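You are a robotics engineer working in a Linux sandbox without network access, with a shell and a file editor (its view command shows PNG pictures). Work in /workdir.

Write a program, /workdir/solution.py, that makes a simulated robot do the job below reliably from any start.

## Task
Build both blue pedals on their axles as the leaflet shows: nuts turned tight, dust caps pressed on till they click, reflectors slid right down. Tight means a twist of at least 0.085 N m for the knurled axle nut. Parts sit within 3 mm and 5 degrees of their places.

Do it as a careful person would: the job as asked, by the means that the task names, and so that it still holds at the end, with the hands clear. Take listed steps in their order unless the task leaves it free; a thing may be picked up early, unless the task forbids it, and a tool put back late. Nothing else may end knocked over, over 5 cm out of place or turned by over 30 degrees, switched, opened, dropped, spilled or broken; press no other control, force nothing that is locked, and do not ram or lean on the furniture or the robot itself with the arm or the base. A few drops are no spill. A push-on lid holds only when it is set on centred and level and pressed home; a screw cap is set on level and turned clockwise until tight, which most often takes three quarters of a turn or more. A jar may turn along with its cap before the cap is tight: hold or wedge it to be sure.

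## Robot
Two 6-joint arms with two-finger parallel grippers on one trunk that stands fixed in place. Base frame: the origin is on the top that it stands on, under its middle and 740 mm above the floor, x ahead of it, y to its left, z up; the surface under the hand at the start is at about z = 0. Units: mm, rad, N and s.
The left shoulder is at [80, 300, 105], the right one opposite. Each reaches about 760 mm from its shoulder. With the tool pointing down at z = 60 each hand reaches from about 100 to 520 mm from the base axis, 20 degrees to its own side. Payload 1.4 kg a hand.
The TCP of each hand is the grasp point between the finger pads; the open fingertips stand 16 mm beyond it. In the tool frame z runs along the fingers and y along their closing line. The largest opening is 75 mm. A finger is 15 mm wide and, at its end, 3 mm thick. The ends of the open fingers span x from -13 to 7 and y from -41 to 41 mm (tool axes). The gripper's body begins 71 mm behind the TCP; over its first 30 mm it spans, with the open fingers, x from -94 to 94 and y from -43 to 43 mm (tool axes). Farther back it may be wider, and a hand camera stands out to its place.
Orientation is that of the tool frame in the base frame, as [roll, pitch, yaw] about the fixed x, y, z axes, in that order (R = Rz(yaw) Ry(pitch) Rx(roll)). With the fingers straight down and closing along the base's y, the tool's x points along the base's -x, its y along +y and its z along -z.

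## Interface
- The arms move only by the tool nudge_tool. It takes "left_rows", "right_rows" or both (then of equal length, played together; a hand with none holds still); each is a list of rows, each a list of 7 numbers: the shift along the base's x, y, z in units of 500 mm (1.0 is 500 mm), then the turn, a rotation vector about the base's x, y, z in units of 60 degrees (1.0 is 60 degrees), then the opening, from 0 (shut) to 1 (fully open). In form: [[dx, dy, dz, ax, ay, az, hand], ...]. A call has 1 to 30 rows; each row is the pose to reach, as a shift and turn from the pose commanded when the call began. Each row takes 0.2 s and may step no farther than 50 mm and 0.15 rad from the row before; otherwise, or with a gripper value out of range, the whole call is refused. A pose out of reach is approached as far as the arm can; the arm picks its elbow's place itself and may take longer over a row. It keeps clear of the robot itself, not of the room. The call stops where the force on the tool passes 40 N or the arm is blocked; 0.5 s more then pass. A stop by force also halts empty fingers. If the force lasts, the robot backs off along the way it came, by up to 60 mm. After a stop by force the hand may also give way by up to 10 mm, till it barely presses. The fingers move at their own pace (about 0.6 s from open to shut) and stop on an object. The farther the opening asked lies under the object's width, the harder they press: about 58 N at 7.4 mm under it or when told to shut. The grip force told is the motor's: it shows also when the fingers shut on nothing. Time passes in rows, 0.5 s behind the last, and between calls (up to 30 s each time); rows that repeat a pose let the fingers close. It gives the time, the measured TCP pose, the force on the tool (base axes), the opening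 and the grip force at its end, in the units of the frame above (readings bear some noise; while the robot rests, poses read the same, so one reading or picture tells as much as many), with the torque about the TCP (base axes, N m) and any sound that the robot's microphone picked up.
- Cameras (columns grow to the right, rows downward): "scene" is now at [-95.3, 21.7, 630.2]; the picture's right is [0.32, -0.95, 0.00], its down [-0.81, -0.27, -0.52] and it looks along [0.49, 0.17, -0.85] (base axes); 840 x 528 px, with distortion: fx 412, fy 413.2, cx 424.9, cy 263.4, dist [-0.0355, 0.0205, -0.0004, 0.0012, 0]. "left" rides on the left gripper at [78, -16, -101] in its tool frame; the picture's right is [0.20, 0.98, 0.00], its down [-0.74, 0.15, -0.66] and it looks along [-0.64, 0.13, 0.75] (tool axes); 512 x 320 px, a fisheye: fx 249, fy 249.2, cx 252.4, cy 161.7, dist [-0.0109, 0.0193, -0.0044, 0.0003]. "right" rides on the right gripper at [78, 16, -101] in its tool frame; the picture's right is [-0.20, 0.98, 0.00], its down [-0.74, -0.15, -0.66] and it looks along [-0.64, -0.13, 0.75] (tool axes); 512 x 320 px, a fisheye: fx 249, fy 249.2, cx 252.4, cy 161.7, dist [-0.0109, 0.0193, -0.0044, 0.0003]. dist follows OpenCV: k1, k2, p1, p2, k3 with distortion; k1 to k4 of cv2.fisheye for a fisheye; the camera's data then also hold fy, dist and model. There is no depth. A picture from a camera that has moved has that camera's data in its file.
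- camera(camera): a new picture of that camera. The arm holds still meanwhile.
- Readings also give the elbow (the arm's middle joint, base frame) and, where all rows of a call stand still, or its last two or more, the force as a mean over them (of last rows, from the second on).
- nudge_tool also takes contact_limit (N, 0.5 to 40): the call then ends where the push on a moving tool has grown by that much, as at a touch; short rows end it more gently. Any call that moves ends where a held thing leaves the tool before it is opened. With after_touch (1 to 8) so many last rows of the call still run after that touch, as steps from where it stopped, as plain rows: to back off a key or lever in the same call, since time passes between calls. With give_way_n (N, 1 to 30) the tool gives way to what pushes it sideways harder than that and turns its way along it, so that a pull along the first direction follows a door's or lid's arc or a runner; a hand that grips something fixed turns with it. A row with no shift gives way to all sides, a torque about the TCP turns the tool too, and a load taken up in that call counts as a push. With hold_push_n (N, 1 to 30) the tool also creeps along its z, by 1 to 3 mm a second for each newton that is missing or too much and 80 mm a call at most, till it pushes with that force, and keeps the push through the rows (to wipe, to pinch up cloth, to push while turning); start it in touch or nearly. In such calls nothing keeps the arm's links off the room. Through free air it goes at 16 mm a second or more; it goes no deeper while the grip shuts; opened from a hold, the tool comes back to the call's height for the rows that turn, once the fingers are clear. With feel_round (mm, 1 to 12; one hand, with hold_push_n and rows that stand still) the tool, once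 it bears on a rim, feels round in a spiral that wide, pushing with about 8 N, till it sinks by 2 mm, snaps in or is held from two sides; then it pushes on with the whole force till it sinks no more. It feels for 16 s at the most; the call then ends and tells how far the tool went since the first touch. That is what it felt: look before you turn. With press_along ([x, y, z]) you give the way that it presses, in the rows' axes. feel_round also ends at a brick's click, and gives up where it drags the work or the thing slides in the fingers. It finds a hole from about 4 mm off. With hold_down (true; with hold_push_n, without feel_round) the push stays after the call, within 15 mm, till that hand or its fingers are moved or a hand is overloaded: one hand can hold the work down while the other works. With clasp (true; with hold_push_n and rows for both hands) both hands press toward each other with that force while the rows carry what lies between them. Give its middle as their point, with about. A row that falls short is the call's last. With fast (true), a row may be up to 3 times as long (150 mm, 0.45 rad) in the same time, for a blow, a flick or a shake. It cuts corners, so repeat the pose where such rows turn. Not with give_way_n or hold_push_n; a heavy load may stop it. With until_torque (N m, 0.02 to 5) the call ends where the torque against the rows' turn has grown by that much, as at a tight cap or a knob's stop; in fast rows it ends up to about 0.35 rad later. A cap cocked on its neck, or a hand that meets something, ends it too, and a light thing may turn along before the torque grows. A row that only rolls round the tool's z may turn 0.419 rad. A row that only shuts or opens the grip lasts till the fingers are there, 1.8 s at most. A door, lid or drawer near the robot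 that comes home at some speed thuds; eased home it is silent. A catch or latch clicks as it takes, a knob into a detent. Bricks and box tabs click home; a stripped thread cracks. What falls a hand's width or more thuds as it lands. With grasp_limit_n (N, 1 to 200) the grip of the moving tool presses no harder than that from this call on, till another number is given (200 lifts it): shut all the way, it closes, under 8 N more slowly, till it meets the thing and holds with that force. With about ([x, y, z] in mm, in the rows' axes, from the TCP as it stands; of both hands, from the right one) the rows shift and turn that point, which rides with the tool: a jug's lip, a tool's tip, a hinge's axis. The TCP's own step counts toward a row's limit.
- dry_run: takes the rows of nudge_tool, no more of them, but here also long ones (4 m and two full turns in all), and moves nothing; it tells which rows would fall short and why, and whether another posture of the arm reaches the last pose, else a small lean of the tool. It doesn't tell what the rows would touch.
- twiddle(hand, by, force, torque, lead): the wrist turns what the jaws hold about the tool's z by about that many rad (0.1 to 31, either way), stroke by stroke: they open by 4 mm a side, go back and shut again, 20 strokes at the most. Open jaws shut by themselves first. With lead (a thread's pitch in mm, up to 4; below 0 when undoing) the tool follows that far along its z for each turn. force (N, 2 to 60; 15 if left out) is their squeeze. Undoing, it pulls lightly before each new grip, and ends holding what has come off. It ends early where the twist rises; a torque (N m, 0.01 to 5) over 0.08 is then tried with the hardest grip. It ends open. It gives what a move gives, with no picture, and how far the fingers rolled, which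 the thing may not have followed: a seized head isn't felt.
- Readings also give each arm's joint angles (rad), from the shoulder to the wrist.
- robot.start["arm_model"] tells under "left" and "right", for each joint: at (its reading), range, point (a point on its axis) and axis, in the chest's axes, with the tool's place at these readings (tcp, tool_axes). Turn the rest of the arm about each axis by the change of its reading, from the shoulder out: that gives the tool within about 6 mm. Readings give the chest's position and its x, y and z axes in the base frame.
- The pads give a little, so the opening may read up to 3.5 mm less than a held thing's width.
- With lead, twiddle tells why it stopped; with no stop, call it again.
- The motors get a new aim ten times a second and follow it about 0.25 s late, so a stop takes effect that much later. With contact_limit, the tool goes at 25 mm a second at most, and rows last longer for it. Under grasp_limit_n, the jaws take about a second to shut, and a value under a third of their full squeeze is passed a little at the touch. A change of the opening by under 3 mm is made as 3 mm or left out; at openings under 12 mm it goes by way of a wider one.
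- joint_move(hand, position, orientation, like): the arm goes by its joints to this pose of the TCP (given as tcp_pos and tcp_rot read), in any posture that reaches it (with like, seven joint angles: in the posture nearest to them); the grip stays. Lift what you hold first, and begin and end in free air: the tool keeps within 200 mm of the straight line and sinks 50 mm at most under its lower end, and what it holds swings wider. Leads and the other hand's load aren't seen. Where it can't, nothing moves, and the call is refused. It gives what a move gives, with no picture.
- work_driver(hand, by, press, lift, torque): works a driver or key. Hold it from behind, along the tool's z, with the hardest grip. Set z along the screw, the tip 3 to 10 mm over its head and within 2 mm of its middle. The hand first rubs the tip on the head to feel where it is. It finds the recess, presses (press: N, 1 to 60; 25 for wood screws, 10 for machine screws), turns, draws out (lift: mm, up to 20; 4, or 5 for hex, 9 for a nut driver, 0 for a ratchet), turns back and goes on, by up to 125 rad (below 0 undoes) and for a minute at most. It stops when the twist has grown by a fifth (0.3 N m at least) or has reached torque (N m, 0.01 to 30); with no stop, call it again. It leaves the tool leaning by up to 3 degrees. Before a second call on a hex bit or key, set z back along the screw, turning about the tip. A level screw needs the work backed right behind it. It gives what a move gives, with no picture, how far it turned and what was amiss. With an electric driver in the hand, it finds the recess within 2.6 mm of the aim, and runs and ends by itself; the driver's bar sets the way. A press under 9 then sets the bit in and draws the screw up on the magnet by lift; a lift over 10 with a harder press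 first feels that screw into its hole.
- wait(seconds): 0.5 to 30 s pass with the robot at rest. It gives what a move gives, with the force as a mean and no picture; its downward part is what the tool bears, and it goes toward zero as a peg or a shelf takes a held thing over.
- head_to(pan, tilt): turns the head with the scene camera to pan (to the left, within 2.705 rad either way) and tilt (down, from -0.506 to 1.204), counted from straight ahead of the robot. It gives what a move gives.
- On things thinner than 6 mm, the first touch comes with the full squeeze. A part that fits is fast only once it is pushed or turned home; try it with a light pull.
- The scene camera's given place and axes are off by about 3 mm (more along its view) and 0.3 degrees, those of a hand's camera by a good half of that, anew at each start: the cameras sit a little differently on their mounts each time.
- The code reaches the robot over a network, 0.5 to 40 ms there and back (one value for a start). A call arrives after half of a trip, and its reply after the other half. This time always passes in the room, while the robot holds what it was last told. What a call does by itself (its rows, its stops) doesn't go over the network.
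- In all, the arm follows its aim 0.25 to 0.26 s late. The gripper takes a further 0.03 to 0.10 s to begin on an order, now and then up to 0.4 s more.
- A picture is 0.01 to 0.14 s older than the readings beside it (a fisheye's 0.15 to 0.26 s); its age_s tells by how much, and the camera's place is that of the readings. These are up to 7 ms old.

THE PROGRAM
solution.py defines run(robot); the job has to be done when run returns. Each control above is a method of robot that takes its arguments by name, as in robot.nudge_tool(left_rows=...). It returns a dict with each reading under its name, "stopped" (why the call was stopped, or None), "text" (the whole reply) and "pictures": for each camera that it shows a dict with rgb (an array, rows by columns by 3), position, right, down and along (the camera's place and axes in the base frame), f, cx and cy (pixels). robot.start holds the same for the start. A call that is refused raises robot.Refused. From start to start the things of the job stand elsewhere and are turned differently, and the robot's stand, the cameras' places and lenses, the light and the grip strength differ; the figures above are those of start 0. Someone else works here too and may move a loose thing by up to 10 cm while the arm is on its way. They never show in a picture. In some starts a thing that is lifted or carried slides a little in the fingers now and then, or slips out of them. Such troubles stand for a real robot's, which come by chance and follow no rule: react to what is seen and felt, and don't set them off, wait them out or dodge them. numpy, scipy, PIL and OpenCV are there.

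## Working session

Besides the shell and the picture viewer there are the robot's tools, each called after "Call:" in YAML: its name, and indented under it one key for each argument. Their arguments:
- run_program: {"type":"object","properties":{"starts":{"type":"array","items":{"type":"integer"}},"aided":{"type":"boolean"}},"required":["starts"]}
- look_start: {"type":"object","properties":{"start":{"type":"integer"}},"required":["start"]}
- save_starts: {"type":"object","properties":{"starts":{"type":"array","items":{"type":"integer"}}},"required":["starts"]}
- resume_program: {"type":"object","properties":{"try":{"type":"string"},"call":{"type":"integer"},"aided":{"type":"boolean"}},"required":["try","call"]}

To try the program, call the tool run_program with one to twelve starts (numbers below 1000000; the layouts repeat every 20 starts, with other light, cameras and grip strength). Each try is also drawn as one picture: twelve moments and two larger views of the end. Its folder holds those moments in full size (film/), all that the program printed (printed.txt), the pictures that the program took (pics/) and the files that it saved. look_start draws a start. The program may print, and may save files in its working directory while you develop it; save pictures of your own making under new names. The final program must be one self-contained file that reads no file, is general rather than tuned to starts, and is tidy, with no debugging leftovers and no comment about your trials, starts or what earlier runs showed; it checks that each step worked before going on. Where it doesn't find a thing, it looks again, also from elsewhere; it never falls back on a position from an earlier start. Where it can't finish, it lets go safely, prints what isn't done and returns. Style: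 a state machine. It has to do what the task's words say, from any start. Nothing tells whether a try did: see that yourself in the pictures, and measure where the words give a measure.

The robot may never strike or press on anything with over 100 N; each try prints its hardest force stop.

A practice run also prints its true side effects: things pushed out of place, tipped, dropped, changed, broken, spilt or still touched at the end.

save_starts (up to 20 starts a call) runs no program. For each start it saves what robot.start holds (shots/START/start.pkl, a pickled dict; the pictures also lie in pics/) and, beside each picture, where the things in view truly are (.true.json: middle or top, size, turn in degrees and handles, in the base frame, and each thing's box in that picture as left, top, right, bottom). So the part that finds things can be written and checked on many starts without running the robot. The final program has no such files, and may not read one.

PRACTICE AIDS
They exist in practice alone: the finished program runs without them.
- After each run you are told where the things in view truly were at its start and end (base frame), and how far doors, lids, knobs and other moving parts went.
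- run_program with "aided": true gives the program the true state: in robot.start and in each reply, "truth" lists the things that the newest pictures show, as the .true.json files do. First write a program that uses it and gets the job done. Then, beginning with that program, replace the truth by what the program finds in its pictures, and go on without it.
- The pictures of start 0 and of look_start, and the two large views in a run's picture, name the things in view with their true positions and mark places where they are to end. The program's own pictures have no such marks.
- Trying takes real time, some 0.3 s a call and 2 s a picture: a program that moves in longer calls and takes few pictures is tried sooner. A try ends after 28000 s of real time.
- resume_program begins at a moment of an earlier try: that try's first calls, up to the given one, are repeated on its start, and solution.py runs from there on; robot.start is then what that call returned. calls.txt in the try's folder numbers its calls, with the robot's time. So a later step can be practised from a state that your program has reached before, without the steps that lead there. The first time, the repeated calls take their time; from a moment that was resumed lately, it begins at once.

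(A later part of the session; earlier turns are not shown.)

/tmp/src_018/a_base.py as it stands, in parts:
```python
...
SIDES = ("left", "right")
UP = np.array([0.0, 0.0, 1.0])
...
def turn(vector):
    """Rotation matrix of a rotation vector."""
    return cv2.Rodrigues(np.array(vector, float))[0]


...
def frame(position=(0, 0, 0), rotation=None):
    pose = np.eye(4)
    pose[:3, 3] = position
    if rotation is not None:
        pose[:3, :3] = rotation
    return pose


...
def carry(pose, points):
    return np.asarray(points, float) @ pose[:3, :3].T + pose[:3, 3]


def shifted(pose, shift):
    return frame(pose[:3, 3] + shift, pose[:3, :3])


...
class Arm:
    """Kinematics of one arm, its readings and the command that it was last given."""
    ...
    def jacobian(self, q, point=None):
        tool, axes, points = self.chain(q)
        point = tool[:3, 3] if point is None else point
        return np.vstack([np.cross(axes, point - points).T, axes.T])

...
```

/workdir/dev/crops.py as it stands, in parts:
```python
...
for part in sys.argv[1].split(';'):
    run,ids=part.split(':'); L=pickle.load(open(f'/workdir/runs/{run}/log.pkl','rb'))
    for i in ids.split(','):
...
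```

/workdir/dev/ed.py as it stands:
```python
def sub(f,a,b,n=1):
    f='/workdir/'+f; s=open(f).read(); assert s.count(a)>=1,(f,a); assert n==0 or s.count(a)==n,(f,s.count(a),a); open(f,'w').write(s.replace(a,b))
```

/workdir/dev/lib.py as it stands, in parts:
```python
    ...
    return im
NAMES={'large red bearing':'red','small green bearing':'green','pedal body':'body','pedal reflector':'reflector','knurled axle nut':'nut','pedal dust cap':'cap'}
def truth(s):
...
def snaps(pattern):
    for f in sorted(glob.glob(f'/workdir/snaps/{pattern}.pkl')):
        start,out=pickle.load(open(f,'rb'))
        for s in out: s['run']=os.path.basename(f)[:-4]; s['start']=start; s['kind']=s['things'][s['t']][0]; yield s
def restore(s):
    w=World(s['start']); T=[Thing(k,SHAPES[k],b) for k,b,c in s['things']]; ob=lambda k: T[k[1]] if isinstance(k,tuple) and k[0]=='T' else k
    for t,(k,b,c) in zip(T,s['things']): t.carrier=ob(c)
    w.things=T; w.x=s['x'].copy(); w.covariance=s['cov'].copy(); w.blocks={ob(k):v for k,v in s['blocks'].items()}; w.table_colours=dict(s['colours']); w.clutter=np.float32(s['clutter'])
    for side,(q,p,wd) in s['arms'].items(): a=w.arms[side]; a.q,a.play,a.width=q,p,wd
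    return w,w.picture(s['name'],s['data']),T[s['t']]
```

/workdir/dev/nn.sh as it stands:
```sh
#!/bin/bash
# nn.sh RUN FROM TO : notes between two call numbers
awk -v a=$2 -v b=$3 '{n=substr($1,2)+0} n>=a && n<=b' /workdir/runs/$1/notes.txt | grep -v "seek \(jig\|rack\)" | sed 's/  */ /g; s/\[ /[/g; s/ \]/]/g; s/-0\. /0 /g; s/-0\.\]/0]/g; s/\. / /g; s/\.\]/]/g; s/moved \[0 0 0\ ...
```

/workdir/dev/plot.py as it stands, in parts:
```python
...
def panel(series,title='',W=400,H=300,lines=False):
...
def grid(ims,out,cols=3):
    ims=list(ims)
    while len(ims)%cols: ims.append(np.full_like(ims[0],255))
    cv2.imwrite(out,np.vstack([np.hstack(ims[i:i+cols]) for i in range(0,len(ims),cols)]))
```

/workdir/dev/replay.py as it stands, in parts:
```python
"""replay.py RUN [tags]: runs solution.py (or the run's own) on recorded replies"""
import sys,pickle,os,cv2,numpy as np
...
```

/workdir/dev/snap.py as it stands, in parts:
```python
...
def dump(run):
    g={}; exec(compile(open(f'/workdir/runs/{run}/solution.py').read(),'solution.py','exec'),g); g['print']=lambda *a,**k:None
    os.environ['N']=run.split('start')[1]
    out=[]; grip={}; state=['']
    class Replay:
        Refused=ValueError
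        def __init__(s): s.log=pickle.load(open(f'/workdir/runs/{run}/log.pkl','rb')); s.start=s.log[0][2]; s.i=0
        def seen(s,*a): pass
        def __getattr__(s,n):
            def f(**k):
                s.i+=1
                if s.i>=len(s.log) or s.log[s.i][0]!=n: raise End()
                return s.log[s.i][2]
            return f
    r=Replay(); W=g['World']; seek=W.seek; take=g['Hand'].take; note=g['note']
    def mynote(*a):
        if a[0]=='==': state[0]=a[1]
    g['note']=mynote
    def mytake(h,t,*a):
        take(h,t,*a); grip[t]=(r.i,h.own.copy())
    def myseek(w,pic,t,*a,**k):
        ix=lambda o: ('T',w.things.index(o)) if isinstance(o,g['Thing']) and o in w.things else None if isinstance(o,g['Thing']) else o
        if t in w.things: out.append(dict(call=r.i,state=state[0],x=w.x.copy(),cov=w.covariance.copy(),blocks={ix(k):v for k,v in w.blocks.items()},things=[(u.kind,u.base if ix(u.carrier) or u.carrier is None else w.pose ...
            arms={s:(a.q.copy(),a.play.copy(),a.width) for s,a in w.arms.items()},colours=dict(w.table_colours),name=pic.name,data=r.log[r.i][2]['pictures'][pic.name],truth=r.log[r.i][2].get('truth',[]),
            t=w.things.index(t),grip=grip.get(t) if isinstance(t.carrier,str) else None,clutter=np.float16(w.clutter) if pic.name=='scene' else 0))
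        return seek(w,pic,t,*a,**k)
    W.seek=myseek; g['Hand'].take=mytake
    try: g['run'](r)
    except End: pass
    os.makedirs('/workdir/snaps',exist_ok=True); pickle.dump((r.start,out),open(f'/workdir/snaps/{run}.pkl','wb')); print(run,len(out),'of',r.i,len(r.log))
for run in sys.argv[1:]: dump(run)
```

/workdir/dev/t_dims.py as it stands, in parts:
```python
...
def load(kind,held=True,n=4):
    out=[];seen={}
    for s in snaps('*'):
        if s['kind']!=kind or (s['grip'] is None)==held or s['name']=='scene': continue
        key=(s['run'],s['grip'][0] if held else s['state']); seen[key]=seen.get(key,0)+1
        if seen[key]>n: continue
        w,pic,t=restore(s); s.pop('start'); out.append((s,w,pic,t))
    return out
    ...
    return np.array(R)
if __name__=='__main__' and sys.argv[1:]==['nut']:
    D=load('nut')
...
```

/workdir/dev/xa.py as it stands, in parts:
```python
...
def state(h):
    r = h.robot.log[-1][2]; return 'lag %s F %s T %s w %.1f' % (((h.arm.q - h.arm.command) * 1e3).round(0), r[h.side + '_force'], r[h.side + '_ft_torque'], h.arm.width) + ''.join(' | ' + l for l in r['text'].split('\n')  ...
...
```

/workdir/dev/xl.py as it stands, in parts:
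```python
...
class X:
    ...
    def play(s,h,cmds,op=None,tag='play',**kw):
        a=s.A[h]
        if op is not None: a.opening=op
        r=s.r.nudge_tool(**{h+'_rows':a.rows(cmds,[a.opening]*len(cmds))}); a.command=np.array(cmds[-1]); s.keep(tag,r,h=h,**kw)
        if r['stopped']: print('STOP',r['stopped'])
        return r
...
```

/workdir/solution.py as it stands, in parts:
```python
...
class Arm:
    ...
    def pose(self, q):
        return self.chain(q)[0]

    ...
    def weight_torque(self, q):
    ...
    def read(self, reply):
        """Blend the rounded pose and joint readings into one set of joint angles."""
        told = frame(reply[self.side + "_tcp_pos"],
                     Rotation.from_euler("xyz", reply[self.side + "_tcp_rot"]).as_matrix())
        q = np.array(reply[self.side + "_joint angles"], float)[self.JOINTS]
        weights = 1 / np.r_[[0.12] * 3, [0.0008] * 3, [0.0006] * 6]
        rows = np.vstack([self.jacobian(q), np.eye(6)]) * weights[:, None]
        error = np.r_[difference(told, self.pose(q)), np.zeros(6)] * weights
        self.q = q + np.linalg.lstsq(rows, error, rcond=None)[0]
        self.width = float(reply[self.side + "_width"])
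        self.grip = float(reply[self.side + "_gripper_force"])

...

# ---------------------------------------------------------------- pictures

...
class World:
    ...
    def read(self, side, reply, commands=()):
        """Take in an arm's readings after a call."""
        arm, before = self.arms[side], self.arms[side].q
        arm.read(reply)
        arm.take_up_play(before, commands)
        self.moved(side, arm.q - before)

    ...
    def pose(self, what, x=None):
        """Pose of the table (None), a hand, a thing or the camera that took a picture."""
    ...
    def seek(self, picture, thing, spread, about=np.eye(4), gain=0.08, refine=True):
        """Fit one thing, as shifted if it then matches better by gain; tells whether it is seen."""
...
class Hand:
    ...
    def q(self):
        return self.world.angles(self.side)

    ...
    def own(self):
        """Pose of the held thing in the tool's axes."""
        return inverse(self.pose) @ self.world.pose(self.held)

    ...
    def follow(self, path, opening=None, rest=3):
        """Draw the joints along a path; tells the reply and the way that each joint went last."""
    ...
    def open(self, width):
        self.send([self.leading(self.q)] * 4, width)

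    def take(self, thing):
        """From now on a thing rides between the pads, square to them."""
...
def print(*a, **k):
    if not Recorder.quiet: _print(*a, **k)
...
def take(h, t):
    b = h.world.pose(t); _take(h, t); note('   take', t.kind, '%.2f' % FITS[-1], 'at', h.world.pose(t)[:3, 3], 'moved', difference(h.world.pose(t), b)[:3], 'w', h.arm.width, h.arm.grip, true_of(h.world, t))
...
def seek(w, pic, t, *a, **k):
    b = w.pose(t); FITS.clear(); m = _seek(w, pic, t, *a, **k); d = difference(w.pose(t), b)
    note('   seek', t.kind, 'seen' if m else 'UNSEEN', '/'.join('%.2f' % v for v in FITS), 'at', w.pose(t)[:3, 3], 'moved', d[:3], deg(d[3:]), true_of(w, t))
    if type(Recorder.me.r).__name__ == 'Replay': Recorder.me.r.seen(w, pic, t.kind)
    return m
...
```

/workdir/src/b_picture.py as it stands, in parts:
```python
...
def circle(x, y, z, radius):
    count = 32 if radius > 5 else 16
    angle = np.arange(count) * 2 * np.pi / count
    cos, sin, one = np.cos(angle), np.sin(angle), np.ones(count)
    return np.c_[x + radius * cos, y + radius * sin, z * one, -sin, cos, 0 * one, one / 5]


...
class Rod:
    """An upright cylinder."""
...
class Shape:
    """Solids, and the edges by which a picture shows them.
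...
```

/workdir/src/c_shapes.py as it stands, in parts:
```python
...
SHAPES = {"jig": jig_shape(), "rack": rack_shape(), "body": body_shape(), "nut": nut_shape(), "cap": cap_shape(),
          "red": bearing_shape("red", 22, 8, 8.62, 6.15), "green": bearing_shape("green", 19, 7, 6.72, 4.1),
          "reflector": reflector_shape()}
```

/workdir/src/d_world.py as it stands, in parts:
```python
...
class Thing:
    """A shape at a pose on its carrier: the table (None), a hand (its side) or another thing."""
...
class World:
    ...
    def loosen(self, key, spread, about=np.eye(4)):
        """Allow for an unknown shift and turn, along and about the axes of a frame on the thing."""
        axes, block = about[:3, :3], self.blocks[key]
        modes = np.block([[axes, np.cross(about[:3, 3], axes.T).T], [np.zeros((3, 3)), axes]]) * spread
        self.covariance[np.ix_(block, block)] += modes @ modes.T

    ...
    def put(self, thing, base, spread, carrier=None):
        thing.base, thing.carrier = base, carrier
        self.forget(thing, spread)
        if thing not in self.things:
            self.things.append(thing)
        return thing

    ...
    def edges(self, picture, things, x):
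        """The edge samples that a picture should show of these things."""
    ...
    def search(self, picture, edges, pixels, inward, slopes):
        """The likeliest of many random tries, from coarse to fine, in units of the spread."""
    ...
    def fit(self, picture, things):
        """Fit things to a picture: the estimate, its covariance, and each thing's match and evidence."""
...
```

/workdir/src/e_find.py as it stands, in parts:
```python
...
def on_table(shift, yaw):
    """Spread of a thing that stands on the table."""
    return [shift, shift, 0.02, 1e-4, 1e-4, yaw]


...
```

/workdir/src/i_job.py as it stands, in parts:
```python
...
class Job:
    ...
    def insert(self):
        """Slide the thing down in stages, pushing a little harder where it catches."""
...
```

```bash
cd /workdir; export OMP_NUM_THREADS=1 OPENBLAS_NUM_THREADS=1; cat dev/replay.py; cat > dev/jdump.py <<'E'
"""jdump.py RUN...: replays; saves for each nudge call: side, q before, commands, q after, state, load"""
import sys,pickle,os,numpy as np
class End(BaseException): pass
def dump(run):
    g={}; exec(compile(open(f'/workdir/runs/{run}/solution.py').read(),'solution.py','exec'),g); g['print']=lambda *a,**k:None
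    out=[]; snaps=[]; grip={}; state=['']
    class Replay:
        Refused=ValueError
        def __init__(s): s.log=pickle.load(open(f'/workdir/runs/{run}/log.pkl','rb')); s.start=s.log[0][2]; s.i=0
        def seen(s,*a): pass
        def __getattr__(s,n):
            def f(**k):
                s.i+=1
                if s.i>=min(len(s.log),LIMIT.get(run,9999)) or s.log[s.i][0]!=n: raise End()
                return s.log[s.i][2]
            return f
    r=Replay(); W=g['World']; seek=W.seek; take=g['Hand'].take; read=W.read; follow=g['Hand'].follow; goal=[None]
    def mynote(*a):
        if a[0]=='==': state[0]=a[1]
    g['note']=mynote
    def myfollow(h,path,*a,**k):
        goal[0]=(np.array(path),h.q.copy(),h.extra_lead.copy()); res=follow(h,path,*a,**k); out[-1]['ways']=res[1]; out[-1]['link']=h.q.copy(); return res
    def myread(w,side,reply,commands=()):
        a=w.arms[side]; q0=a.q.copy(); c0=a.command.copy(); read(w,side,reply,commands)
        out.append(dict(call=r.i,side=side,q0=q0,c0=c0,cmd=np.array(commands),q=a.q.copy(),state=state[0],load=a.weight_torque(a.q),goal=goal[0],F=reply.get(side+'_force'),tcp=reply.get(side+'_tcp_pos'),time=reply['time'])); goal[0]=None
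    def mytake(h,t,*a):
        take(h,t,*a); grip[t]=(r.i,h.own.copy())
    def myseek(w,pic,t,*a,**k):
        ix=lambda o: ('T',w.things.index(o)) if isinstance(o,g['Thing']) and o in w.things else None if isinstance(o,g['Thing']) else o
        if t in w.things and pic.name!='scene': snaps.append(dict(call=r.i,state=state[0],x=w.x.copy(),cov=np.float32(w.covariance),blocks={ix(k):v for k,v in w.blocks.items()},things=[(u.kind,u.base if ix(u.carrier) or u.carrier is None else w.pose(u.carrier)@u.base,ix(u.carrier)) for u in w.things],
            arms={s:(a.q.copy(),a.play.copy(),a.width) for s,a in w.arms.items()},colours=dict(w.table_colours),name=pic.name,data=r.log[r.i][2]['pictures'][pic.name],truth=r.log[r.i][2].get('truth',[]),
            t=w.things.index(t),grip=grip.get(t) if isinstance(t.carrier,str) else None,clutter=0))
        return seek(w,pic,t,*a,**k)
    W.seek=myseek; g['Hand'].take=mytake; W.read=myread; g['Hand'].follow=myfollow
    try: g['run'](r)
    except End: pass
    pickle.dump(out,open(f'/workdir/snaps/{run}.j','wb')); pickle.dump((r.start,snaps),open(f'/workdir/snaps/{run}.pkl','wb')); print(run,len(out),len(snaps),'of',r.i,len(r.log),flush=True)
LIMIT={'020_start102':800,'020_start103':760,'020_start106':560}
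for run in sys.argv[1:]: dump(run)
E
df -h /workdir | tail -1; du -sh runs snaps; (seq 100 111 | xargs -P2 -I{} timeout 280 python3 dev/jdump.py 020_start{}) 2>&1 | tail -14
```

```text
"""replay.py RUN [tags]: runs solution.py (or the run's own) on recorded replies"""
import sys,pickle,os,cv2,numpy as np
sys.path.insert(0,'/workdir/dev'); from sheet import sheet
run=sys.argv[1]; g={}; exec(compile(open(os.environ.get('SRC',run+'/solution.py')).read(),'solution.py','exec'),g)
src=open('/workdir/dev/lib.py').read(); exec(src[src.index('def overlay'):src.index('NAMES=')],g)
class End(BaseException): pass
class Replay:
    replay=True; Refused=ValueError
    def __init__(s): s.log=pickle.load(open(run+'/log.pkl','rb')); s.start=s.log[0][2]; s.i=0; s.ims={}
    def seen(s,w,pic,tag):
        s.ims[s.i]=(tag,g['overlay'](w,pic,w.things+w.fingers.get(pic.name,[]),3)[::-1,::-1],pic.name)
    def __getattr__(s,n):
        def f(**k):
            s.i+=1
            if s.i>=len(s.log) or s.log[s.i][0]!=n: raise End()
            return s.log[s.i][2]
        return f
r=Replay()
try: g['run'](r)
except End: print('log ends/diverges at',r.i)
os.makedirs('/tmp/ov',exist_ok=True)
for f in os.listdir('/tmp/ov'): os.remove('/tmp/ov/'+f)
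for i,(tag,im,n) in r.ims.items(): cv2.imwrite(f'/tmp/ov/{i:03d}_{tag.replace(" ","_")}.png',im)
/dev/vda        252G  5.9G   76G   8% /
3.3G	runs
613M	snaps
Still running in the background as job /tmp/bash_jobs.1000/b3b067934c93 (pid 7743).
```

```bash
cd /workdir; cat /tmp/bash_jobs.1000/b3b067934c93/stdout | tail -14; cat /tmp/bash_jobs.1000/b3b067934c93/rc; ls -la snaps | grep 020; pgrep -af jdump
```

```text
3.3G	runs
613M	snaps
020_start101 616 120 of 965 966
020_start100 640 125 of 1217 1218
020_start102 372 65 of 800 1620
020_start103 319 82 of 760 1086
020_start104 539 114 of 929 930
020_start105 643 125 of 1182 1183
020_start106 303 60 of 560 2330
020_start107 531 110 of 1002 1003
020_start108 560 115 of 1121 1122
020_start109 665 121 of 1366 1367
020_start110 592 121 of 1112 1113
020_start111 639 117 of 1496 1497
0
-rw-r--r--  1 agent agent    933368 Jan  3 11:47 020_start100.j
-rw-r--r--  1 agent agent  79598839 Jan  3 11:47 020_start100.pkl
-rw-r--r--  1 agent agent    900593 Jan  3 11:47 020_start101.j
-rw-r--r--  1 agent agent  76508833 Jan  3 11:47 020_start101.pkl
-rw-r--r--  1 agent agent    565439 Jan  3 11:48 020_start102.j
-rw-r--r--  1 agent agent  42509478 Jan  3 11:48 020_start102.pkl
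-rw-r--r--  1 agent agent    502197 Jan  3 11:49 020_start103.j
-rw-r--r--  1 agent agent  48086885 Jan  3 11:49 020_start103.pkl
-rw-r--r--  1 agent agent    844615 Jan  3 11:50 020_start104.j
-rw-r--r--  1 agent agent  71815894 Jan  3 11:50 020_start104.pkl
-rw-r--r--  1 agent agent    976112 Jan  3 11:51 020_start105.j
-rw-r--r--  1 agent agent  79597480 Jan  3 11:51 020_start105.pkl
-rw-r--r--  1 agent agent    367932 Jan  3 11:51 020_start106.j
-rw-r--r--  1 agent agent  39414033 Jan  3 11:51 020_start106.pkl
-rw-r--r--  1 agent agent    815500 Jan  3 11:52 020_start107.j
-rw-r--r--  1 agent agent  70155429 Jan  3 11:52 020_start107.pkl
-rw-r--r--  1 agent agent    849520 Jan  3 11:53 020_start108.j
-rw-r--r--  1 agent agent  73418232 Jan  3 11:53 020_start108.pkl
-rw-r--r--  1 agent agent    961123 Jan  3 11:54 020_start109.j
-rw-r--r--  1 agent agent  77126501 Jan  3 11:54 020_start109.pkl
-rw-r--r--  1 agent agent    875885 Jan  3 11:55 020_start110.j
-rw-r--r--  1 agent agent  77129206 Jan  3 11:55 020_start110.pkl
-rw-r--r--  1 agent agent    933848 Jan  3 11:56 020_start111.j
-rw-r--r--  1 agent agent  74656104 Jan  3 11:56 020_start111.pkl
```

```bash
cd /workdir; export OMP_NUM_THREADS=1 OPENBLAS_NUM_THREADS=1; cat > dev/j1.py <<'E'
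import pickle,glob,numpy as np
np.set_printoptions(precision=0,suppress=True,linewidth=220)
def show(run,calls):
    J=pickle.load(open(f'/workdir/snaps/{run}.j','rb'))
    for j in J:
        if j['call'] in calls:
            g=j['goal']
            print(run[9:],j['call'],j['state'][:5],'q',np.round(j['q']*100),'moved',(j['q']-j['q0'])*1000,'lead',(j['cmd'][-1]-j['q'])*1000, '' if g is None else 'want %s miss %s ways %s'%((g[0][-1]-g[1])*1000,(j['link']-g[0][-1])*1000,j['ways']))
    print()
show('020_start100',range(306,316)); show('020_start106',range(367,373)); show('020_start106',range(386,399))
E
python3 dev/j1.py | sed 's/\. / /g; s/\.\]/]/g; s/  */ /g'
```

```text
100 306 appro q [118 81 80 100 137 -40] moved [ 3 -12 15 -11 7 2] lead [ 9 31 -4 -18 12 14] 
100 307 appro q [118 81 78 100 136 -39] moved [ -1 -2 -22 8 -3 4] lead [ 9 32 17 -25 14 10] 
100 308 appro q [118 80 81 99 136 -40] moved [ 1 -6 31 -14 -2 -7] lead [ 9 38 -12 -12 15 16] 
100 309 appro q [118 81 80 100 136 -40] moved [ -1 4 -16 5 -1 -2] lead [ 10 36 1 -16 16 18] 
100 310 appro q [118 82 79 100 136 -39] moved [ 2 14 -9 8 2 10] lead [ 9 23 8 -22 14 9] 
100 311 appro q [118 82 80 100 136 -40] moved [-3 -5 11 -5 -1 -8] lead [ 11 26 -3 -18 15 16] 
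100 312 appro q [118 81 80 100 136 -40] moved [ 4 -8 -3 0 -1 1] lead [ 7 32 -1 -17 16 15] 
100 314 grasp q [118 79 87 93 136 -39] moved [ -4 -16 69 -67 -1 7] lead [ 0 -47 29 -32 -1 10] want [ 0 -17 92 -80 1 3] miss [ 0 5 -21 12 0 4] ways [ 0 -1 1 -1 0 1]
100 315 grasp q [118 79 87 93 136 -40] moved [-0 0 -0 -0 -0 -7] lead [ 1 -48 34 -37 -0 -15] want [ -1 -6 26 -17 0 -4] miss [ 1 6 -26 16 0 1] ways [ 0 -1 1 -1 0 -1]

106 367 appro q [120 92 73 117 153 -7] moved [ 731 576 -551 -127 -16 -10] lead [ 2 17 -2 -15 -15 -12] want [ 722 558 -529 -125 -14 -8] miss [ 5 18 -21 -2 -1 -1] ways [ 1 1 -1 -1 -1 -1]
106 369 appro q [120 89 86 108 154 -6] moved [ -5 -31 129 -90 6 9] lead [ 5 32 9 -16 16 13] 
106 371 grasp q [120 88 91 104 153 -6] moved [ -2 -13 50 -44 -6 -2] lead [ -1 -35 7 -18 -17 -17] want [ 1 -4 49 -45 -2 -4] miss [-1 -7 1 2 1 3] ways [ 0 -1 1 -1 -1 -1]
106 372 grasp q [120 89 91 103 154 -7] moved [ 1 18 5 -4 4 -4] lead [ -2 24 6 -19 -1 -14] want [ 1 7 3 -6 -1 -3] miss [-1 9 2 2 1 0] ways [ 0 1 1 -1 0 -1]

106 387 align q [ 76 64 91 132 163 22] moved [ 1 10 5 -0 9 9] lead [ 5 21 3 -16 17 13] 
106 388 align q [ 76 63 91 131 163 22] moved [-0 -6 3 -4 0 -4] lead [ 5 26 -1 -11 17 16] 
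106 389 align q [ 76 65 89 132 163 22] moved [ -3 14 -15 8 -5 -2] lead [ 8 12 13 -18 21 18] 
106 390 align q [ 76 63 90 132 163 22] moved [ 2 -16 7 2 5 -1] lead [ 6 26 7 -20 16 19] 
106 391 align q [ 76 63 91 131 163 22] moved [ -0 0 8 -11 4 5] lead [ 6 26 -1 -10 12 14] 
106 392 align q [ 76 64 89 132 163 22] moved [ -3 10 -14 10 -7 -2] lead [ 9 17 12 -18 18 15] 
106 393 align q [ 76 63 92 131 163 22] moved [ 4 -14 29 -11 -1 0] lead [ 6 30 -16 -7 19 14] 
106 394 align q [ 76 64 90 132 163 22] moved [ -4 17 -27 12 0 -0] lead [ 9 14 10 -18 19 14] 
106 396 align q [ 76 64 89 133 163 22] moved [ 6 -4 -11 5 4 0] lead [ 5 15 20 -24 14 13] 
106 397 align q [ 76 63 90 132 163 22] moved [ -2 -10 19 -11 -3 -0] lead [ 6 23 3 -15 17 13] 
```

```bash
cd /workdir; dev/nn.sh 020_start111 690 712; echo; dev/nn.sh 020_start109 660 675;  dev/nn.sh 020_start109 990 1030 | head -32
```

```text
#698 seek green seen 0.54/0.55 at [337.2 30.3 131.1] true-est [-1.2 -0.3 -0.6] z [130.0, 137.0] tilt 0 est 0.2
#701 seek green seen 0.57/0.57 at [337.2 29.5 132.8] true-est [-1.2 -0.5 -1.3] z [132.0, 139.0] tilt 0 est 0.2
#701 == insert 
#702 glide to z 131.5 miss [-0.7 0.6 2.5] F [3.4, -3.4, 3.1] w 17.4
#703 glide to z 124.5 miss [-0.5 0.5 7.9] F [1.9, -0.2, 11.5] w 17.4
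#704 glide to z 116.5 miss [-0.6 0.6 15.5] F [-0.3, 0.4, 13.1] w 17.4
#705 glide to z 104.5 miss [-0.8 0.7 26.7] F [-3.0, 3.1, 18.8] w 17.4
#706 glide to z 84.5 miss [-1.1 0.8 42.3] F [-6.3, 7.2, 22.8] w 17.4
#706 == release 
#706 open [0.07, 0.05, 0.01] grip 59.8 17.4
#707 !! None stopped in row 1 (left hand): the force on the tool passed its limit at 57 N (the readings are from after the stop); the commanded pose is now the measured o
#707 XX Trouble('stopped in row 1 (left hand): the force on the tool passed its limit at 57 N (the readings are from after the stop); the commanded pose is now the measur
#707 == recover 
#707 open [-0.07, -0.1, -0.01] grip 0.1 32.3
#710 == survey 

#664 seek nut seen 0.45/0.49 at [334.9 38.6 133.9] true-est [0.2 0.4 -0.4] z [134.0, 145.0] tilt 0 est 0.2
#664 == insert 
#665 glide to z 145.2 miss [-2.1 1.8 2.8] F [3.3, -3.7, 2.5] w 16.6
#665 == press_home 
#666 press 4 [332.6 41 126.6] F [-3.0, 2.0, 5.4]
#667 press 8 [332.6 41.1 126] F [-4.7, 4.2, 9.5]
#670 seek nut seen 0.42/0.43 at [332.8 40.6 128.5] true-est [0.2 0.4 0] z [129.0, 140.0] tilt 0 est 0.1
#670 XX Trouble('the nut is not down')
#670 == recover 
#674 == bring 
#990 glide to z 147.1 miss [-0.3 0.9 0.5] F [5.3, -3.1, 3.1] w 25.5
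#991 glide to z 139.6 miss [0.1 0.7 -0.1] F [3.3, -2.1, 3.0] w 25.5
#991 == press_home 
#992 press 6 [334.1 179.8 114.4] F [0.3, 0.4, 8.2]
#993 press 10 [333.9 179.9 113.9] F [0.2, -1.2, 14.5]
#994 !! snap None
#994 press 14 [333.8 179.8 112.4] F [-1.5, 0.0, 17.5]
#995 press 18 [333.3 180 111.6] F [-0.1, -0.3, 21.7]
#997 == release 
#997 open [0.0, -0.01, 0.01] grip 59.8 25.5
#999 == check 
#1000 seek cap seen 0.67/0.68 at [334.3 179 114.6] moved [-0.1 0.1 -0.4] [0 0 0] true-est [0.7 1 0.9] z [115.0, 136.0] tilt 0 est 0.0
#1000 == approach cap left cost 1.6 lean 18 -60 -135 from [318.1 -158.8 0]
#1001 short [-5.4 -30.1 48.9 12 4.4 2.2] [0 1 0 0 0 0]
#1001 XX Trouble('something holds the arm back')
#1001 == recover 
#1001 open [0.0, 0.01, 0.03] grip 0.1 40.7
#1004 == survey 
#1009 seek cap seen 0.95/0.96 at [317.9 -158.6 0] true-est [-0.9 1.6 0.5] z [0.0, 21.0] tilt 0 est 0.0
#1009 == approach cap left cost 1.6 lean 18 -60 -135 from [317.9 -158.6 0]
#1011 short [-8.8 -34.1 46.6 1.2 4.3 1.6] [0 1 0 0 0 0]
#1011 XX Trouble('something holds the arm back')
#1011 == recover 
#1011 open [0.0, -0.05, 0.06] grip 0.1 40.7
#1014 == survey 
#1019 seek cap seen 0.97/0.97 at [317.9 -158.6 0] true-est [-0.9 1.6 0.5] z [0.0, 21.0] tilt 0 est 0.0
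#1019 == approach cap left cost 1.4 lean 18 -60 -135 from [317.9 -158.6 0]
#1022 seek cap seen 0.67/0.88 at [320 -161.3 0] moved [2.2 -2.7 0] [0 0 0] true-est [-3 4.3 0.5] z [0.0, 21.0] tilt 0 est 0.0
#1025 short [1.2 -7.4 -29 11.4 4.4 2.3] [1 1 1 -1 1 1]
#1026 short [1.7 0.7 -20.5 9.2 1.6 4.2] [1 1 1 -1 1 1]
#1027 short [-1.8 -2 -22.6 6 -1.6 -5.1] [1 1 1 -1 1 1]
#1030 short [-4.2 -5.3 -21.3 3.9 -5 -2.2] [1 1 1 -1 1 1]
```

```bash
cd /workdir; dev/nn.sh 020_start105 790 885 150 | grep -v "seek cap"; python3 - <<'E'
import re,glob,numpy as np
for f in sorted(glob.glob('/workdir/runs/020*/notes.txt')):
    st=None
    for l in open(f):
        if ' == ' in l: st=l.split()[2]
        m=re.search(r'(seek|take) (\w+) .*moved \[(.*?)\].*true-est \[(.*?)\] z .* tilt (\d+) est (\S+)',l)
        if m and st in('grasp','bring','align','press_home'):
            mv,d=np.array(m.group(3).split(),float),np.array(m.group(4).split(),float)
            if abs(d[2])>1.6 or np.abs(mv).max()>(0.01 if m.group(1)=='seek' else 2.5) or abs(int(m.group(5))-float(m.group(6)))>2.5: print(f[19:-10],st,re.sub(' +',' ',l.strip())[:190])
E
```

```text
#790 open [0.05, -0.07, 0.09] grip 37.5 16.4
#794 open [0.03, -0.01, 0.12] grip 35.2 16.5
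#798 open [0.12, -0.06, 0.29] grip 39.1 16.5
#801 seek nut seen 0.64/0.64 at [388.1 40 119.8] moved [0 0 -0.2] [0 0 0] true-est [-3.1 0 -0.3] z [120.0, 131.0] tilt 0 est 0.2
#803 !! None stopped in row 21 (left hand): the held thing left the tool; the commanded pose is now the measured one
#803 XX Trouble('stopped in row 21 (left hand): the held thing left the tool; the commanded pose is now the measured one')
#803 == recover 
#803 open [0.08, 0.06, 0.02] grip 20.1 0.0
#806 == survey 
#811 == tighten nut left cost 0.0 lean 24 -68 -188 from [388 40 119.9]
#813 seek nut seen 0.63/0.63 at [388 40 119.9] true-est [-3.1 0 -0.4] z [120.0, 131.0] tilt 0 est 0.2
#817 glide to z 139.3 miss [0.7 0.6 -0.6] F [5.6, -4.5, 3.1] w 28.0
#818 open [0.04, -0.09, 0.07] grip 0.1 28.0
#821 open [0.04, -0.11, 0.03] grip 0.0 28.0
#824 open [0.0, -0.03, 0.09] grip 0.1 28.0
#827 seek nut seen 0.63/0.63 at [388.1 40 119.9] true-est [-3.1 0 -0.4] z [120.0, 131.0] tilt 0 est 0.2
#829 !! None stopped in row 22 (left hand): the held thing left the tool; the commanded pose is now the measured one
#829 XX Trouble('stopped in row 22 (left hand): the held thing left the tool; the commanded pose is now the measured one')
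#829 == recover 
#829 open [-0.02, 0.05, -0.08] grip 37.5 0.0
#832 == survey 
#837 == tighten nut left cost 0.0 lean 24 -68 -188 from [388.1 40 119.9]
#839 seek nut seen 0.66/0.66 at [388 40 119.9] true-est [-3.1 0 -0.4] z [120.0, 131.0] tilt 0 est 0.2
#841 glide to z 139.3 miss [0.4 0 -0.1] F [5.1, -5.4, 2.6] w 28.0
#842 open [0.04, -0.06, 0.04] grip 0.0 28.0
#845 open [0.03, -0.08, 0.08] grip 0.1 28.0
#848 open [0.02, -0.07, 0.11] grip 0.0 28.0
#851 seek nut seen 0.62/0.62 at [388.1 40 119.8] true-est [-3.1 0 -0.3] z [120.0, 131.0] tilt 0 est 0.2
#853 open [0.0, -0.17, 0.23] grip 37.2 16.5
#857 !! None stopped in row 22 (left hand): the held thing left the tool; the commanded pose is now the measured one
#857 XX Trouble('stopped in row 22 (left hand): the held thing left the tool; the commanded pose is now the measured one')
#857 == recover 
#857 open [0.04, 0.04, -0.04] grip 40.8 0.0
#860 == survey 
#865 == tighten nut left cost 0.0 lean 24 -68 -188 from [388.1 40 119.9]
#867 seek nut seen 0.63/0.63 at [388.1 40 119.9] true-est [-3.1 0 -0.4] z [120.0, 131.0] tilt 0 est 0.1
#869 glide to z 139.3 miss [0 0.5 0.7] F [4.4, -4.0, 2.1] w 28.0
#870 open [0.02, -0.06, 0.09] grip 0.0 28.0
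#873 open [0.05, -0.06, 0.08] grip 0.0 28.0
#876 open [0.07, -0.07, 0.07] grip 0.0 28.0
#879 seek nut seen 0.64/0.64 at [388.1 40 119.8] moved [0 0 -0.1] [0 0 0] true-est [-3.1 0 -0.3] z [120.0, 131.0] tilt 0 est 0.1
#881 open [-0.02, -0.05, 0.33] grip 37.4 16.5
#885 open [0.03, -0.09, 0.28] grip 37.7 16.5
tart100 bring #222 seek body seen 0.20/0.74 at [379.6 -13.9 140.1] moved [-1.8 -1.2 -1.2] [-0.7 1. 2.7] true-est [ 0.1 -1. -1.1] z [138.0, 219.0] tilt 3 est 2.3
tart101 grasp #317 seek body seen 0.72/0.73 at [ 435.1 -106.1 15.4] moved [0. 0. 0.] [0. 0. 0.] true-est [-2.8 1.8 -3.4] z [11.0, 92.0] tilt 2 est 1.1
tart102 align #332 seek body seen 0.28/0.78 at [334.5 28.7 124.9] moved [-0.3 0.2 -4.8] [-0. -0. 0.1] true-est [0.5 1.4 0.1] z [125.0, 203.0] tilt 0 est 0.2
tart105 bring #294 seek body seen 0.21/0.77 at [385. 39. 129.2] moved [ 1.4 0.3 -7.1] [ 0.2 -0.9 -0. ] true-est [-3. -0.5 0.8] z [130.0, 209.0] tilt 1 est 0.7
tart105 align #312 seek body seen 0.25/0.78 at [387.2 39.3 128.8] moved [-0.6 -0.2 -3.4] [-0.1 0.5 -0.2] true-est [-3.5 -0.5 1.2] z [129.0, 208.0] tilt 1 est 0.5
tart105 grasp #948 seek cap seen 0.61/0.75 at [307. 194.5 20.8] moved [-1. -0.1 1.1] [-0. -0.2 0. ] true-est [-2. 0.6 -1.3] z [20.0, 41.0] tilt 0 est 0.1
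tart107 align #334 seek body seen 0.16/0.67 at [387.7 128.7 128.6] moved [ 0.2 -0. -2.9] [ 0.1 0.1 -4.5] true-est [-2.8 0.3 0.4] z [128.0, 207.0] tilt 0 est 0.1
tart107 align #539 seek nut seen 0.45/0.49 at [387.8 129.4 133.1] moved [0. 0. 0.] [0. 0. 0.] true-est [-2.7 0.6 0.4] z [132.0, 145.0] tilt 3 est 0.4
tart108 press_home #461 seek nut seen 0.46/0.67 at [386.1 127.6 125.1] moved [ 0.9 -0.5 -0.1] [0.1 0.2 0. ] true-est [-1.2 2.4 0.4] z [126.0, 137.0] tilt 0 est 0.5
tart110 press_home #493 seek nut seen 0.35/0.65 at [388.9 -11.9 126.1] moved [0.4 0.4 0.6] [-0.1 0.1 0. ] true-est [-3.9 1.8 -0.6] z [126.0, 137.0] tilt 0 est 0.4
tart111 grasp #676 take green 0.15 at [ 170.4 -244.1 13. ] moved [0.3 0.1 0. ] w 17.4 60.0 true-est [-1.4 -1.9 2.5] z [15.0, 22.0] tilt 0 est 0.0
tart111 grasp #678 seek green seen 0.16/0.75 at [ 170.3 -243.5 34. ] moved [ 0.1 -0.7 2.4] [-0.3 -0.1 0.1] true-est [-2.3 -0.5 -0.5] z [34.0, 41.0] tilt 0 est 0.1
```

```bash
cd /workdir; export OMP_NUM_THREADS=1 OPENBLAS_NUM_THREADS=1; cat dev/plot.py | head -30; python3 -c "import matplotlib; print(matplotlib.__version__)"
```

```text
import numpy as np, cv2
COL=[(200,60,0),(0,0,220),(0,150,0),(160,0,160),(0,150,200),(90,90,90)]
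def panel(series,title='',W=400,H=300,lines=False):
    im=np.full((H,W,3),255,np.uint8)
    xs=np.concatenate([np.asarray(s[0],float) for s in series]); ys=np.concatenate([np.asarray(s[1],float) for s in series])
    x0,x1,y0,y1=np.nanmin(xs),np.nanmax(xs),np.nanmin(ys),np.nanmax(ys); x1+=1e-9;y1+=1e-9
    f=lambda x,y:(int(40+(x-x0)/(x1-x0)*(W-50)),int(H-20-(y-y0)/(y1-y0)*(H-40)))
    for a,b,ax in((x0,x1,0),(y0,y1,1)):
        st=10**np.floor(np.log10((b-a)/3)); st*=5 if (b-a)/st>15 else 2 if (b-a)/st>7 else 1
        for t in np.arange(np.ceil(a/st)*st,b,st):
            p,q=(f(t,y0),f(t,y1)) if ax==0 else (f(x0,t),f(x1,t)); cv2.line(im,p,q,(225,225,225),1)
            cv2.putText(im,f'{t:.3g}' if abs(t)>1e-9 else '0',(p[0]-8,H-5) if ax==0 else (2,p[1]+4),0,0.35,(0,0,0),1,cv2.LINE_AA)
    for k,s in enumerate(series):
        P=[f(x,y) for x,y in zip(s[0],s[1]) if np.isfinite(x+y)]
        for p in P: cv2.circle(im,p,2,COL[k%6],-1,cv2.LINE_AA)
        if lines: cv2.polylines(im,[np.array(P)],False,COL[k%6],1,cv2.LINE_AA)
    cv2.putText(im,title,(45,13),0,0.45,(0,0,0),1,cv2.LINE_AA); return im
def grid(ims,out,cols=3):
    ims=list(ims)
    while len(ims)%cols: ims.append(np.full_like(ims[0],255))
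    cv2.imwrite(out,np.vstack([np.hstack(ims[i:i+cols]) for i in range(0,len(ims),cols)]))Traceback (most recent call last):
  File "<string>", line 1, in <module>
    import matplotlib; print(matplotlib.__version__)
    ^^^^^^^^^^^^^^^^^
ModuleNotFoundError: No module named 'matplotlib'
```

```bash
cd /workdir; export OMP_NUM_THREADS=1 OPENBLAS_NUM_THREADS=1; cat > dev/j2.py <<'E'
import pickle,glob,numpy as np,sys
sys.path.insert(0,'/workdir/dev'); from plot import *
J=[]
for f in sorted(glob.glob('/workdir/snaps/020*.j')):
    for j in pickle.load(open(f,'rb')):
        j['run']=int(f[-5:-2])
        if len(j['cmd'])>3 and j['state'] in('approach','align','bring','grasp','tighten','calibrate','release'): J.append(j)
ims=[]
for kind in('settle','follow'):
  for k in(1,2,3):
    S=[[[],[]] for _ in range(2)]
    for j in J:
        c=j['cmd']
        if kind=='settle' and j['goal'] is None and len(c)>=9 and abs(c[-1]-c[0]).max()>.02 and j['state'] in('approach','align'):
            S[0][0].append(j['load'][k]); S[0][1].append((c[-1]-j['q'])[k]*1000)
        if kind=='follow' and j['goal'] is not None and 'ways' in j and j['ways'][k]!=0 and (j['q']-j['q0'])[k]*j['ways'][k]>0.02 and abs(j['q']-j['q0']).max()<.4:
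            i=int(j['ways'][k]>0); S[i][0].append(j['load'][k]); S[i][1].append((c[-1]-j['q'])[k]*1000)
    ims.append(panel([s for s in S if s[0]],f'{kind} joint {k} lead vs load',460,400))
grid(ims,'/workdir/v/a.png')
E
python3 dev/j2.py
```

```text
(no output)
```

View /workdir/v/a.png

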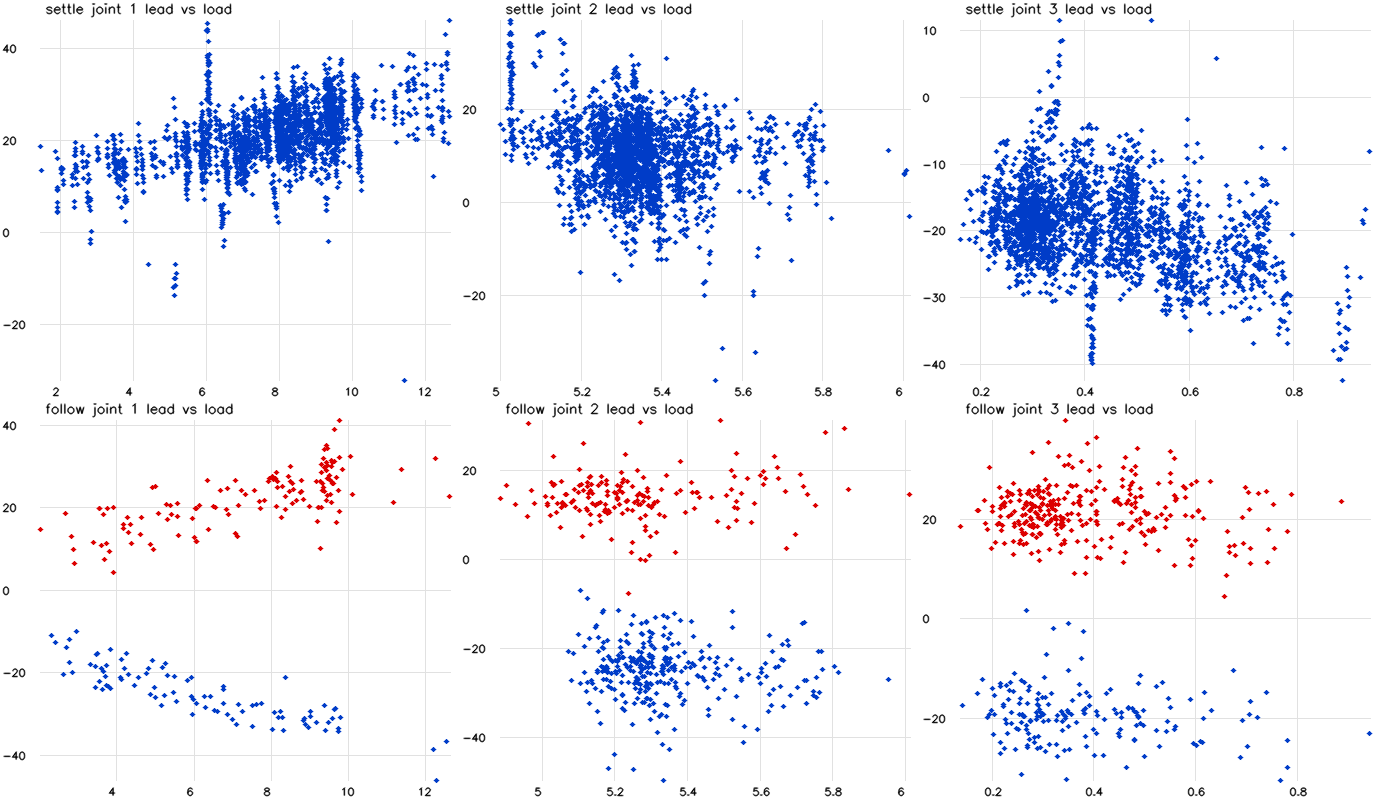

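```bash
cd /workdir; export OMP_NUM_THREADS=1 OPENBLAS_NUM_THREADS=1; cat > dev/j3.py <<'E'
exec(open('/workdir/dev/lib.py').read())
start=pickle.load(open('/workdir/data/s0/log.pkl','rb'))[0]['rep']; A={s:Arm(start,s) for s in SIDES}
D=[];R=[];Q=[]
for f in sorted(glob.glob('/workdir/snaps/020*.j')):
    J=pickle.load(open(f,'rb')); grp=[]
    for j in J+[None]:
        ok=j is not None and j['goal'] is None and len(j['cmd'])>=9 and abs(j['cmd'][-1]-j['cmd'][0]).max()>.02 and j['state'] in('approach','align')
        if ok and (not grp or j['call']==grp[-1]['call']+1): grp.append(j); continue
        if len(grp)>=4:
            L=np.array([g['q']-g['cmd'][-1] for g in grp]); L-=L.mean(0); a=A[grp[0]['side']]; q=grp[0]['q']; Jc=a.jacobian(q); p=a.pose(q)[:3,3]-a.foot
            h=np.arctan2(p[1],p[0]); T=turn(UP*-h)
            for l in L: v=Jc@l; D.append(np.r_[T@v[:3],1000*T@v[3:]]); Q.append(l*1000); R.append(np.hypot(*p[:2]))
        grp=[j] if ok else []
D,R,Q=map(np.array,(D,R,Q))
for lo,hi in((0,330),(330,400),(400,450),(450,500),(500,700)):
    m=(R>lo)&(R<=hi); print(lo,hi,m.sum(),'cart',D[m].std(0),'joint',Q[m].std(0))
print(np.corrcoef(D.T)); print(np.corrcoef(Q.T))
E
python3 dev/j3.py
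```

```text
0 330 375 cart [0.6  0.59 0.68 1.96 2.48 1.65] joint [2.44 2.8  3.01 2.36 2.24 2.53]
330 400 843 cart [0.59 0.54 0.98 1.71 3.25 1.77] joint [1.9  3.01 4.25 3.15 2.14 2.22]
400 450 678 cart [0.63 0.54 1.43 1.8  4.26 1.9 ] joint [1.57 3.79 5.31 3.67 2.18 2.21]
450 500 45 cart [0.5  0.36 1.91 1.64 5.15 1.73] joint [1.06 4.   4.53 3.29 2.03 1.87]
500 700 71 cart [0.93 0.59 2.39 1.71 5.61 2.31] joint [1.39 4.66 8.37 4.45 2.09 2.62]
[[ 1.    0.05  0.25  0.   -0.38 -0.  ]
 [ 0.05  1.    0.02 -0.08 -0.03  0.07]
 [ 0.25  0.02  1.    0.03 -0.81 -0.06]
 [ 0.   -0.08  0.03  1.   -0.02 -0.01]
 [-0.38 -0.03 -0.81 -0.02  1.    0.04]
 [-0.    0.07 -0.06 -0.01  0.04  1.  ]]
[[ 1.    0.04  0.02  0.03  0.69  0.63]
 [ 0.04  1.   -0.55  0.5   0.06  0.09]
 [ 0.02 -0.55  1.   -0.79  0.03  0.01]
 [ 0.03  0.5  -0.79  1.    0.02  0.05]
 [ 0.69  0.06  0.03  0.02  1.    0.51]
 [ 0.63  0.09  0.01  0.05  0.51  1.  ]]
```

```bash
cd /workdir; export OMP_NUM_THREADS=1 OPENBLAS_NUM_THREADS=1
python3 - <<'E'
exec(open('/workdir/dev/ed.py').read())
sub('dev/lib.py','T=[Thing(k,SHAPES[k],b) for k,b,c in s[\'things\']];','T=[Thing(k) for k,b,c in s[\'things\']];')
sub('dev/lib.py','t.carrier=ob(c)','t.carrier=ob(c); t.base=b')
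sub('dev/lib.py',"w.covariance=s['cov'].copy()","w.covariance=np.float64(s['cov']); w.covariance+=np.diag(w.covariance.diagonal()*1e-5)")
E
cat > dev/t_nut.py <<'E'
exec(open('/workdir/dev/lib.py').read())
if not os.path.exists('/tmp/nut.pkl'):
    P=[];N=[];cnt={}
    for s in snaps('020*'):
        if s['kind']=='nut':
            w,pic,t=restore(s); p=carry(w.pose(t),(0,0,5.5))
            ok=any(u['name']=='knurled axle nut' and np.linalg.norm(u['centre']-p)<7 for u in s['truth'])
            g='held' if isinstance(t.carrier,str) else 'table' if t.carrier is None else 'axle'
            key=(s['run'],g,s['state'],s['t']); cnt[key]=cnt.get(key,0)+1
            s['truth']=None
            if ok and cnt[key]<=2 and w.edges(pic,[t],w.x).count>10: P.append((g,s))
        if s['kind']=='green' and s['state']=='check': s['truth']=None; N.append(s)
    pickle.dump((P,N),open('/tmp/nut.pkl','wb'))
P,N=pickle.load(open('/tmp/nut.pkl','rb'))
def trial(name,marks,outl=(),show=False):
    solids=[Rod(0,0,17.1,0,10.9)]; sh=Shape(solids,[(solids,c,k) for c,k in outl],marks); R={}
    for g,s in P:
        w,pic,t=restore(s); t.shape=sh
        m=w.fit(pic,[t])[2][0]; R.setdefault(g,[]).append(m)
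        if show and m<.45: print(g,s['run'],s['call'],s['state'],round(m,2))
        if g=='table':
            t.base=shifted(t.base,turn(UP*s['call'])@(24,0,0)); w.loosen(t,on_table(3,.1)); _,_,m,e=w.fit(pic,[t]); R.setdefault('neg table',[]).append(m[0]*(e[0]>2))
    for s in N:
        w,pic,t=restore(s); n=Thing('nut',sh); w.put(n,frame(np.r_[w.pose(t)[:2,3],125.8]),[.7,.7,2.5,.03,.03,.05]); R.setdefault('neg axle',[]).append(w.fit(pic,[n])[2][0])
    print(name,' | '.join('%s(%d) %s med %.2f'%(g,len(v),np.sort(v)[-3:] if 'neg' in g else np.sort(v)[:3],np.median(v)) for g,v in sorted(R.items())),flush=True)
rim,bore=circle(0,0,10.9,8.55),circle(0,0,10.6,3.9)
if __name__=='__main__' and len(sys.argv)>1: exec(sys.argv[1])
E
timeout 500 python3 dev/t_nut.py "
trial('now',SHAPES['nut'].marks)
for c,k in (('steel',RISES),('steel',CHANGES),('wood',FALLS),('wood',CHANGES),('light',CHANGES)): trial('rim %s %d'%(c,k),[(rim,c,k)])
for c,k in (('steel',FALLS),('light',FALLS),('light',CHANGES),('wood',CHANGES)): trial('bore %s %d'%(c,k),[(bore,c,k)])
"
```

```text
now axle(60) [0.45 0.5  0.53] med 0.73 | held(95) [0.35 0.35 0.36] med 0.58 | neg axle(22) [0.33 0.35 0.38] med 0.24 | neg table(42) [0.21 0.22 0.24] med 0.07 | table(42) [0.33 0.36 0.38] med 0.67
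rim steel 1 axle(60) [0.28 0.34 0.48] med 0.95 | held(95) [0.04 0.05 0.07] med 0.47 | neg axle(22) [0.22 0.39 0.41] med 0.11 | neg table(42) [0.04 0.06 0.07] med 0.00 | table(42) [0.5  0.5  0.55] med 0.78
rim steel 0 axle(60) [0.32 0.39 0.4 ] med 0.94 | held(95) [0.16 0.17 0.2 ] med 0.51 | neg axle(22) [0.28 0.29 0.3 ] med 0.19 | neg table(42) [0.03 0.03 0.1 ] med 0.00 | table(42) [0.32 0.41 0.5 ] med 0.74
rim wood -1 axle(60) [0. 0. 0.] med 0.05 | held(95) [0. 0. 0.] med 0.29 | neg axle(22) [0.28 0.32 0.39] med 0.17 | neg table(42) [0.18 0.2  0.24] med 0.04 | table(42) [0. 0. 0.] med 0.00
rim wood 0 axle(60) [0.34 0.34 0.35] med 0.86 | held(95) [0.1  0.25 0.26] med 0.63 | neg axle(22) [0.28 0.32 0.34] med 0.22 | neg table(42) [0.12 0.14 0.15] med 0.03 | table(42) [0.07 0.12 0.13] med 0.55
rim light 0 axle(60) [0.32 0.48 0.5 ] med 0.93 | held(95) [0.12 0.25 0.34] med 0.65 | neg axle(22) [0.31 0.33 0.57] med 0.25 | neg table(42) [0.17 0.17 0.18] med 0.07 | table(42) [0.24 0.26 0.29] med 0.77
bore steel -1 axle(60) [0.22 0.24 0.24] med 0.53 | held(95) [0.14 0.17 0.18] med 0.45 | neg axle(22) [0.32 0.35 0.36] med 0.17 | neg table(42) [0.03 0.05 0.2 ] med 0.00 | table(42) [0.15 0.27 0.28] med 0.57
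bore light -1 axle(60) [0.22 0.24 0.3 ] med 0.55 | held(95) [0.15 0.15 0.18] med 0.43 | neg axle(22) [0.52 0.57 0.6 ] med 0.33 | neg table(42) [0.26 0.29 0.33] med 0.05 | table(42) [0.15 0.26 0.28] med 0.55
bore light 0 axle(60) [0.22 0.24 0.3 ] med 0.55 | held(95) [0.18 0.19 0.19] med 0.47 | neg axle(22) [0.44 0.49 0.63] med 0.30 | neg table(42) [0.18 0.19 0.22] med 0.03 | table(42) [0.15 0.26 0.28] med 0.55
bore wood 0 axle(60) [0.22 0.25 0.31] med 0.56 | held(95) [0.12 0.14 0.15] med 0.42 | neg axle(22) [0.39 0.41 0.44] med 0.23 | neg table(42) [0.09 0.15 0.18] med 0.00 | table(42) [0.15 0.26 0.29] med 0.55
```

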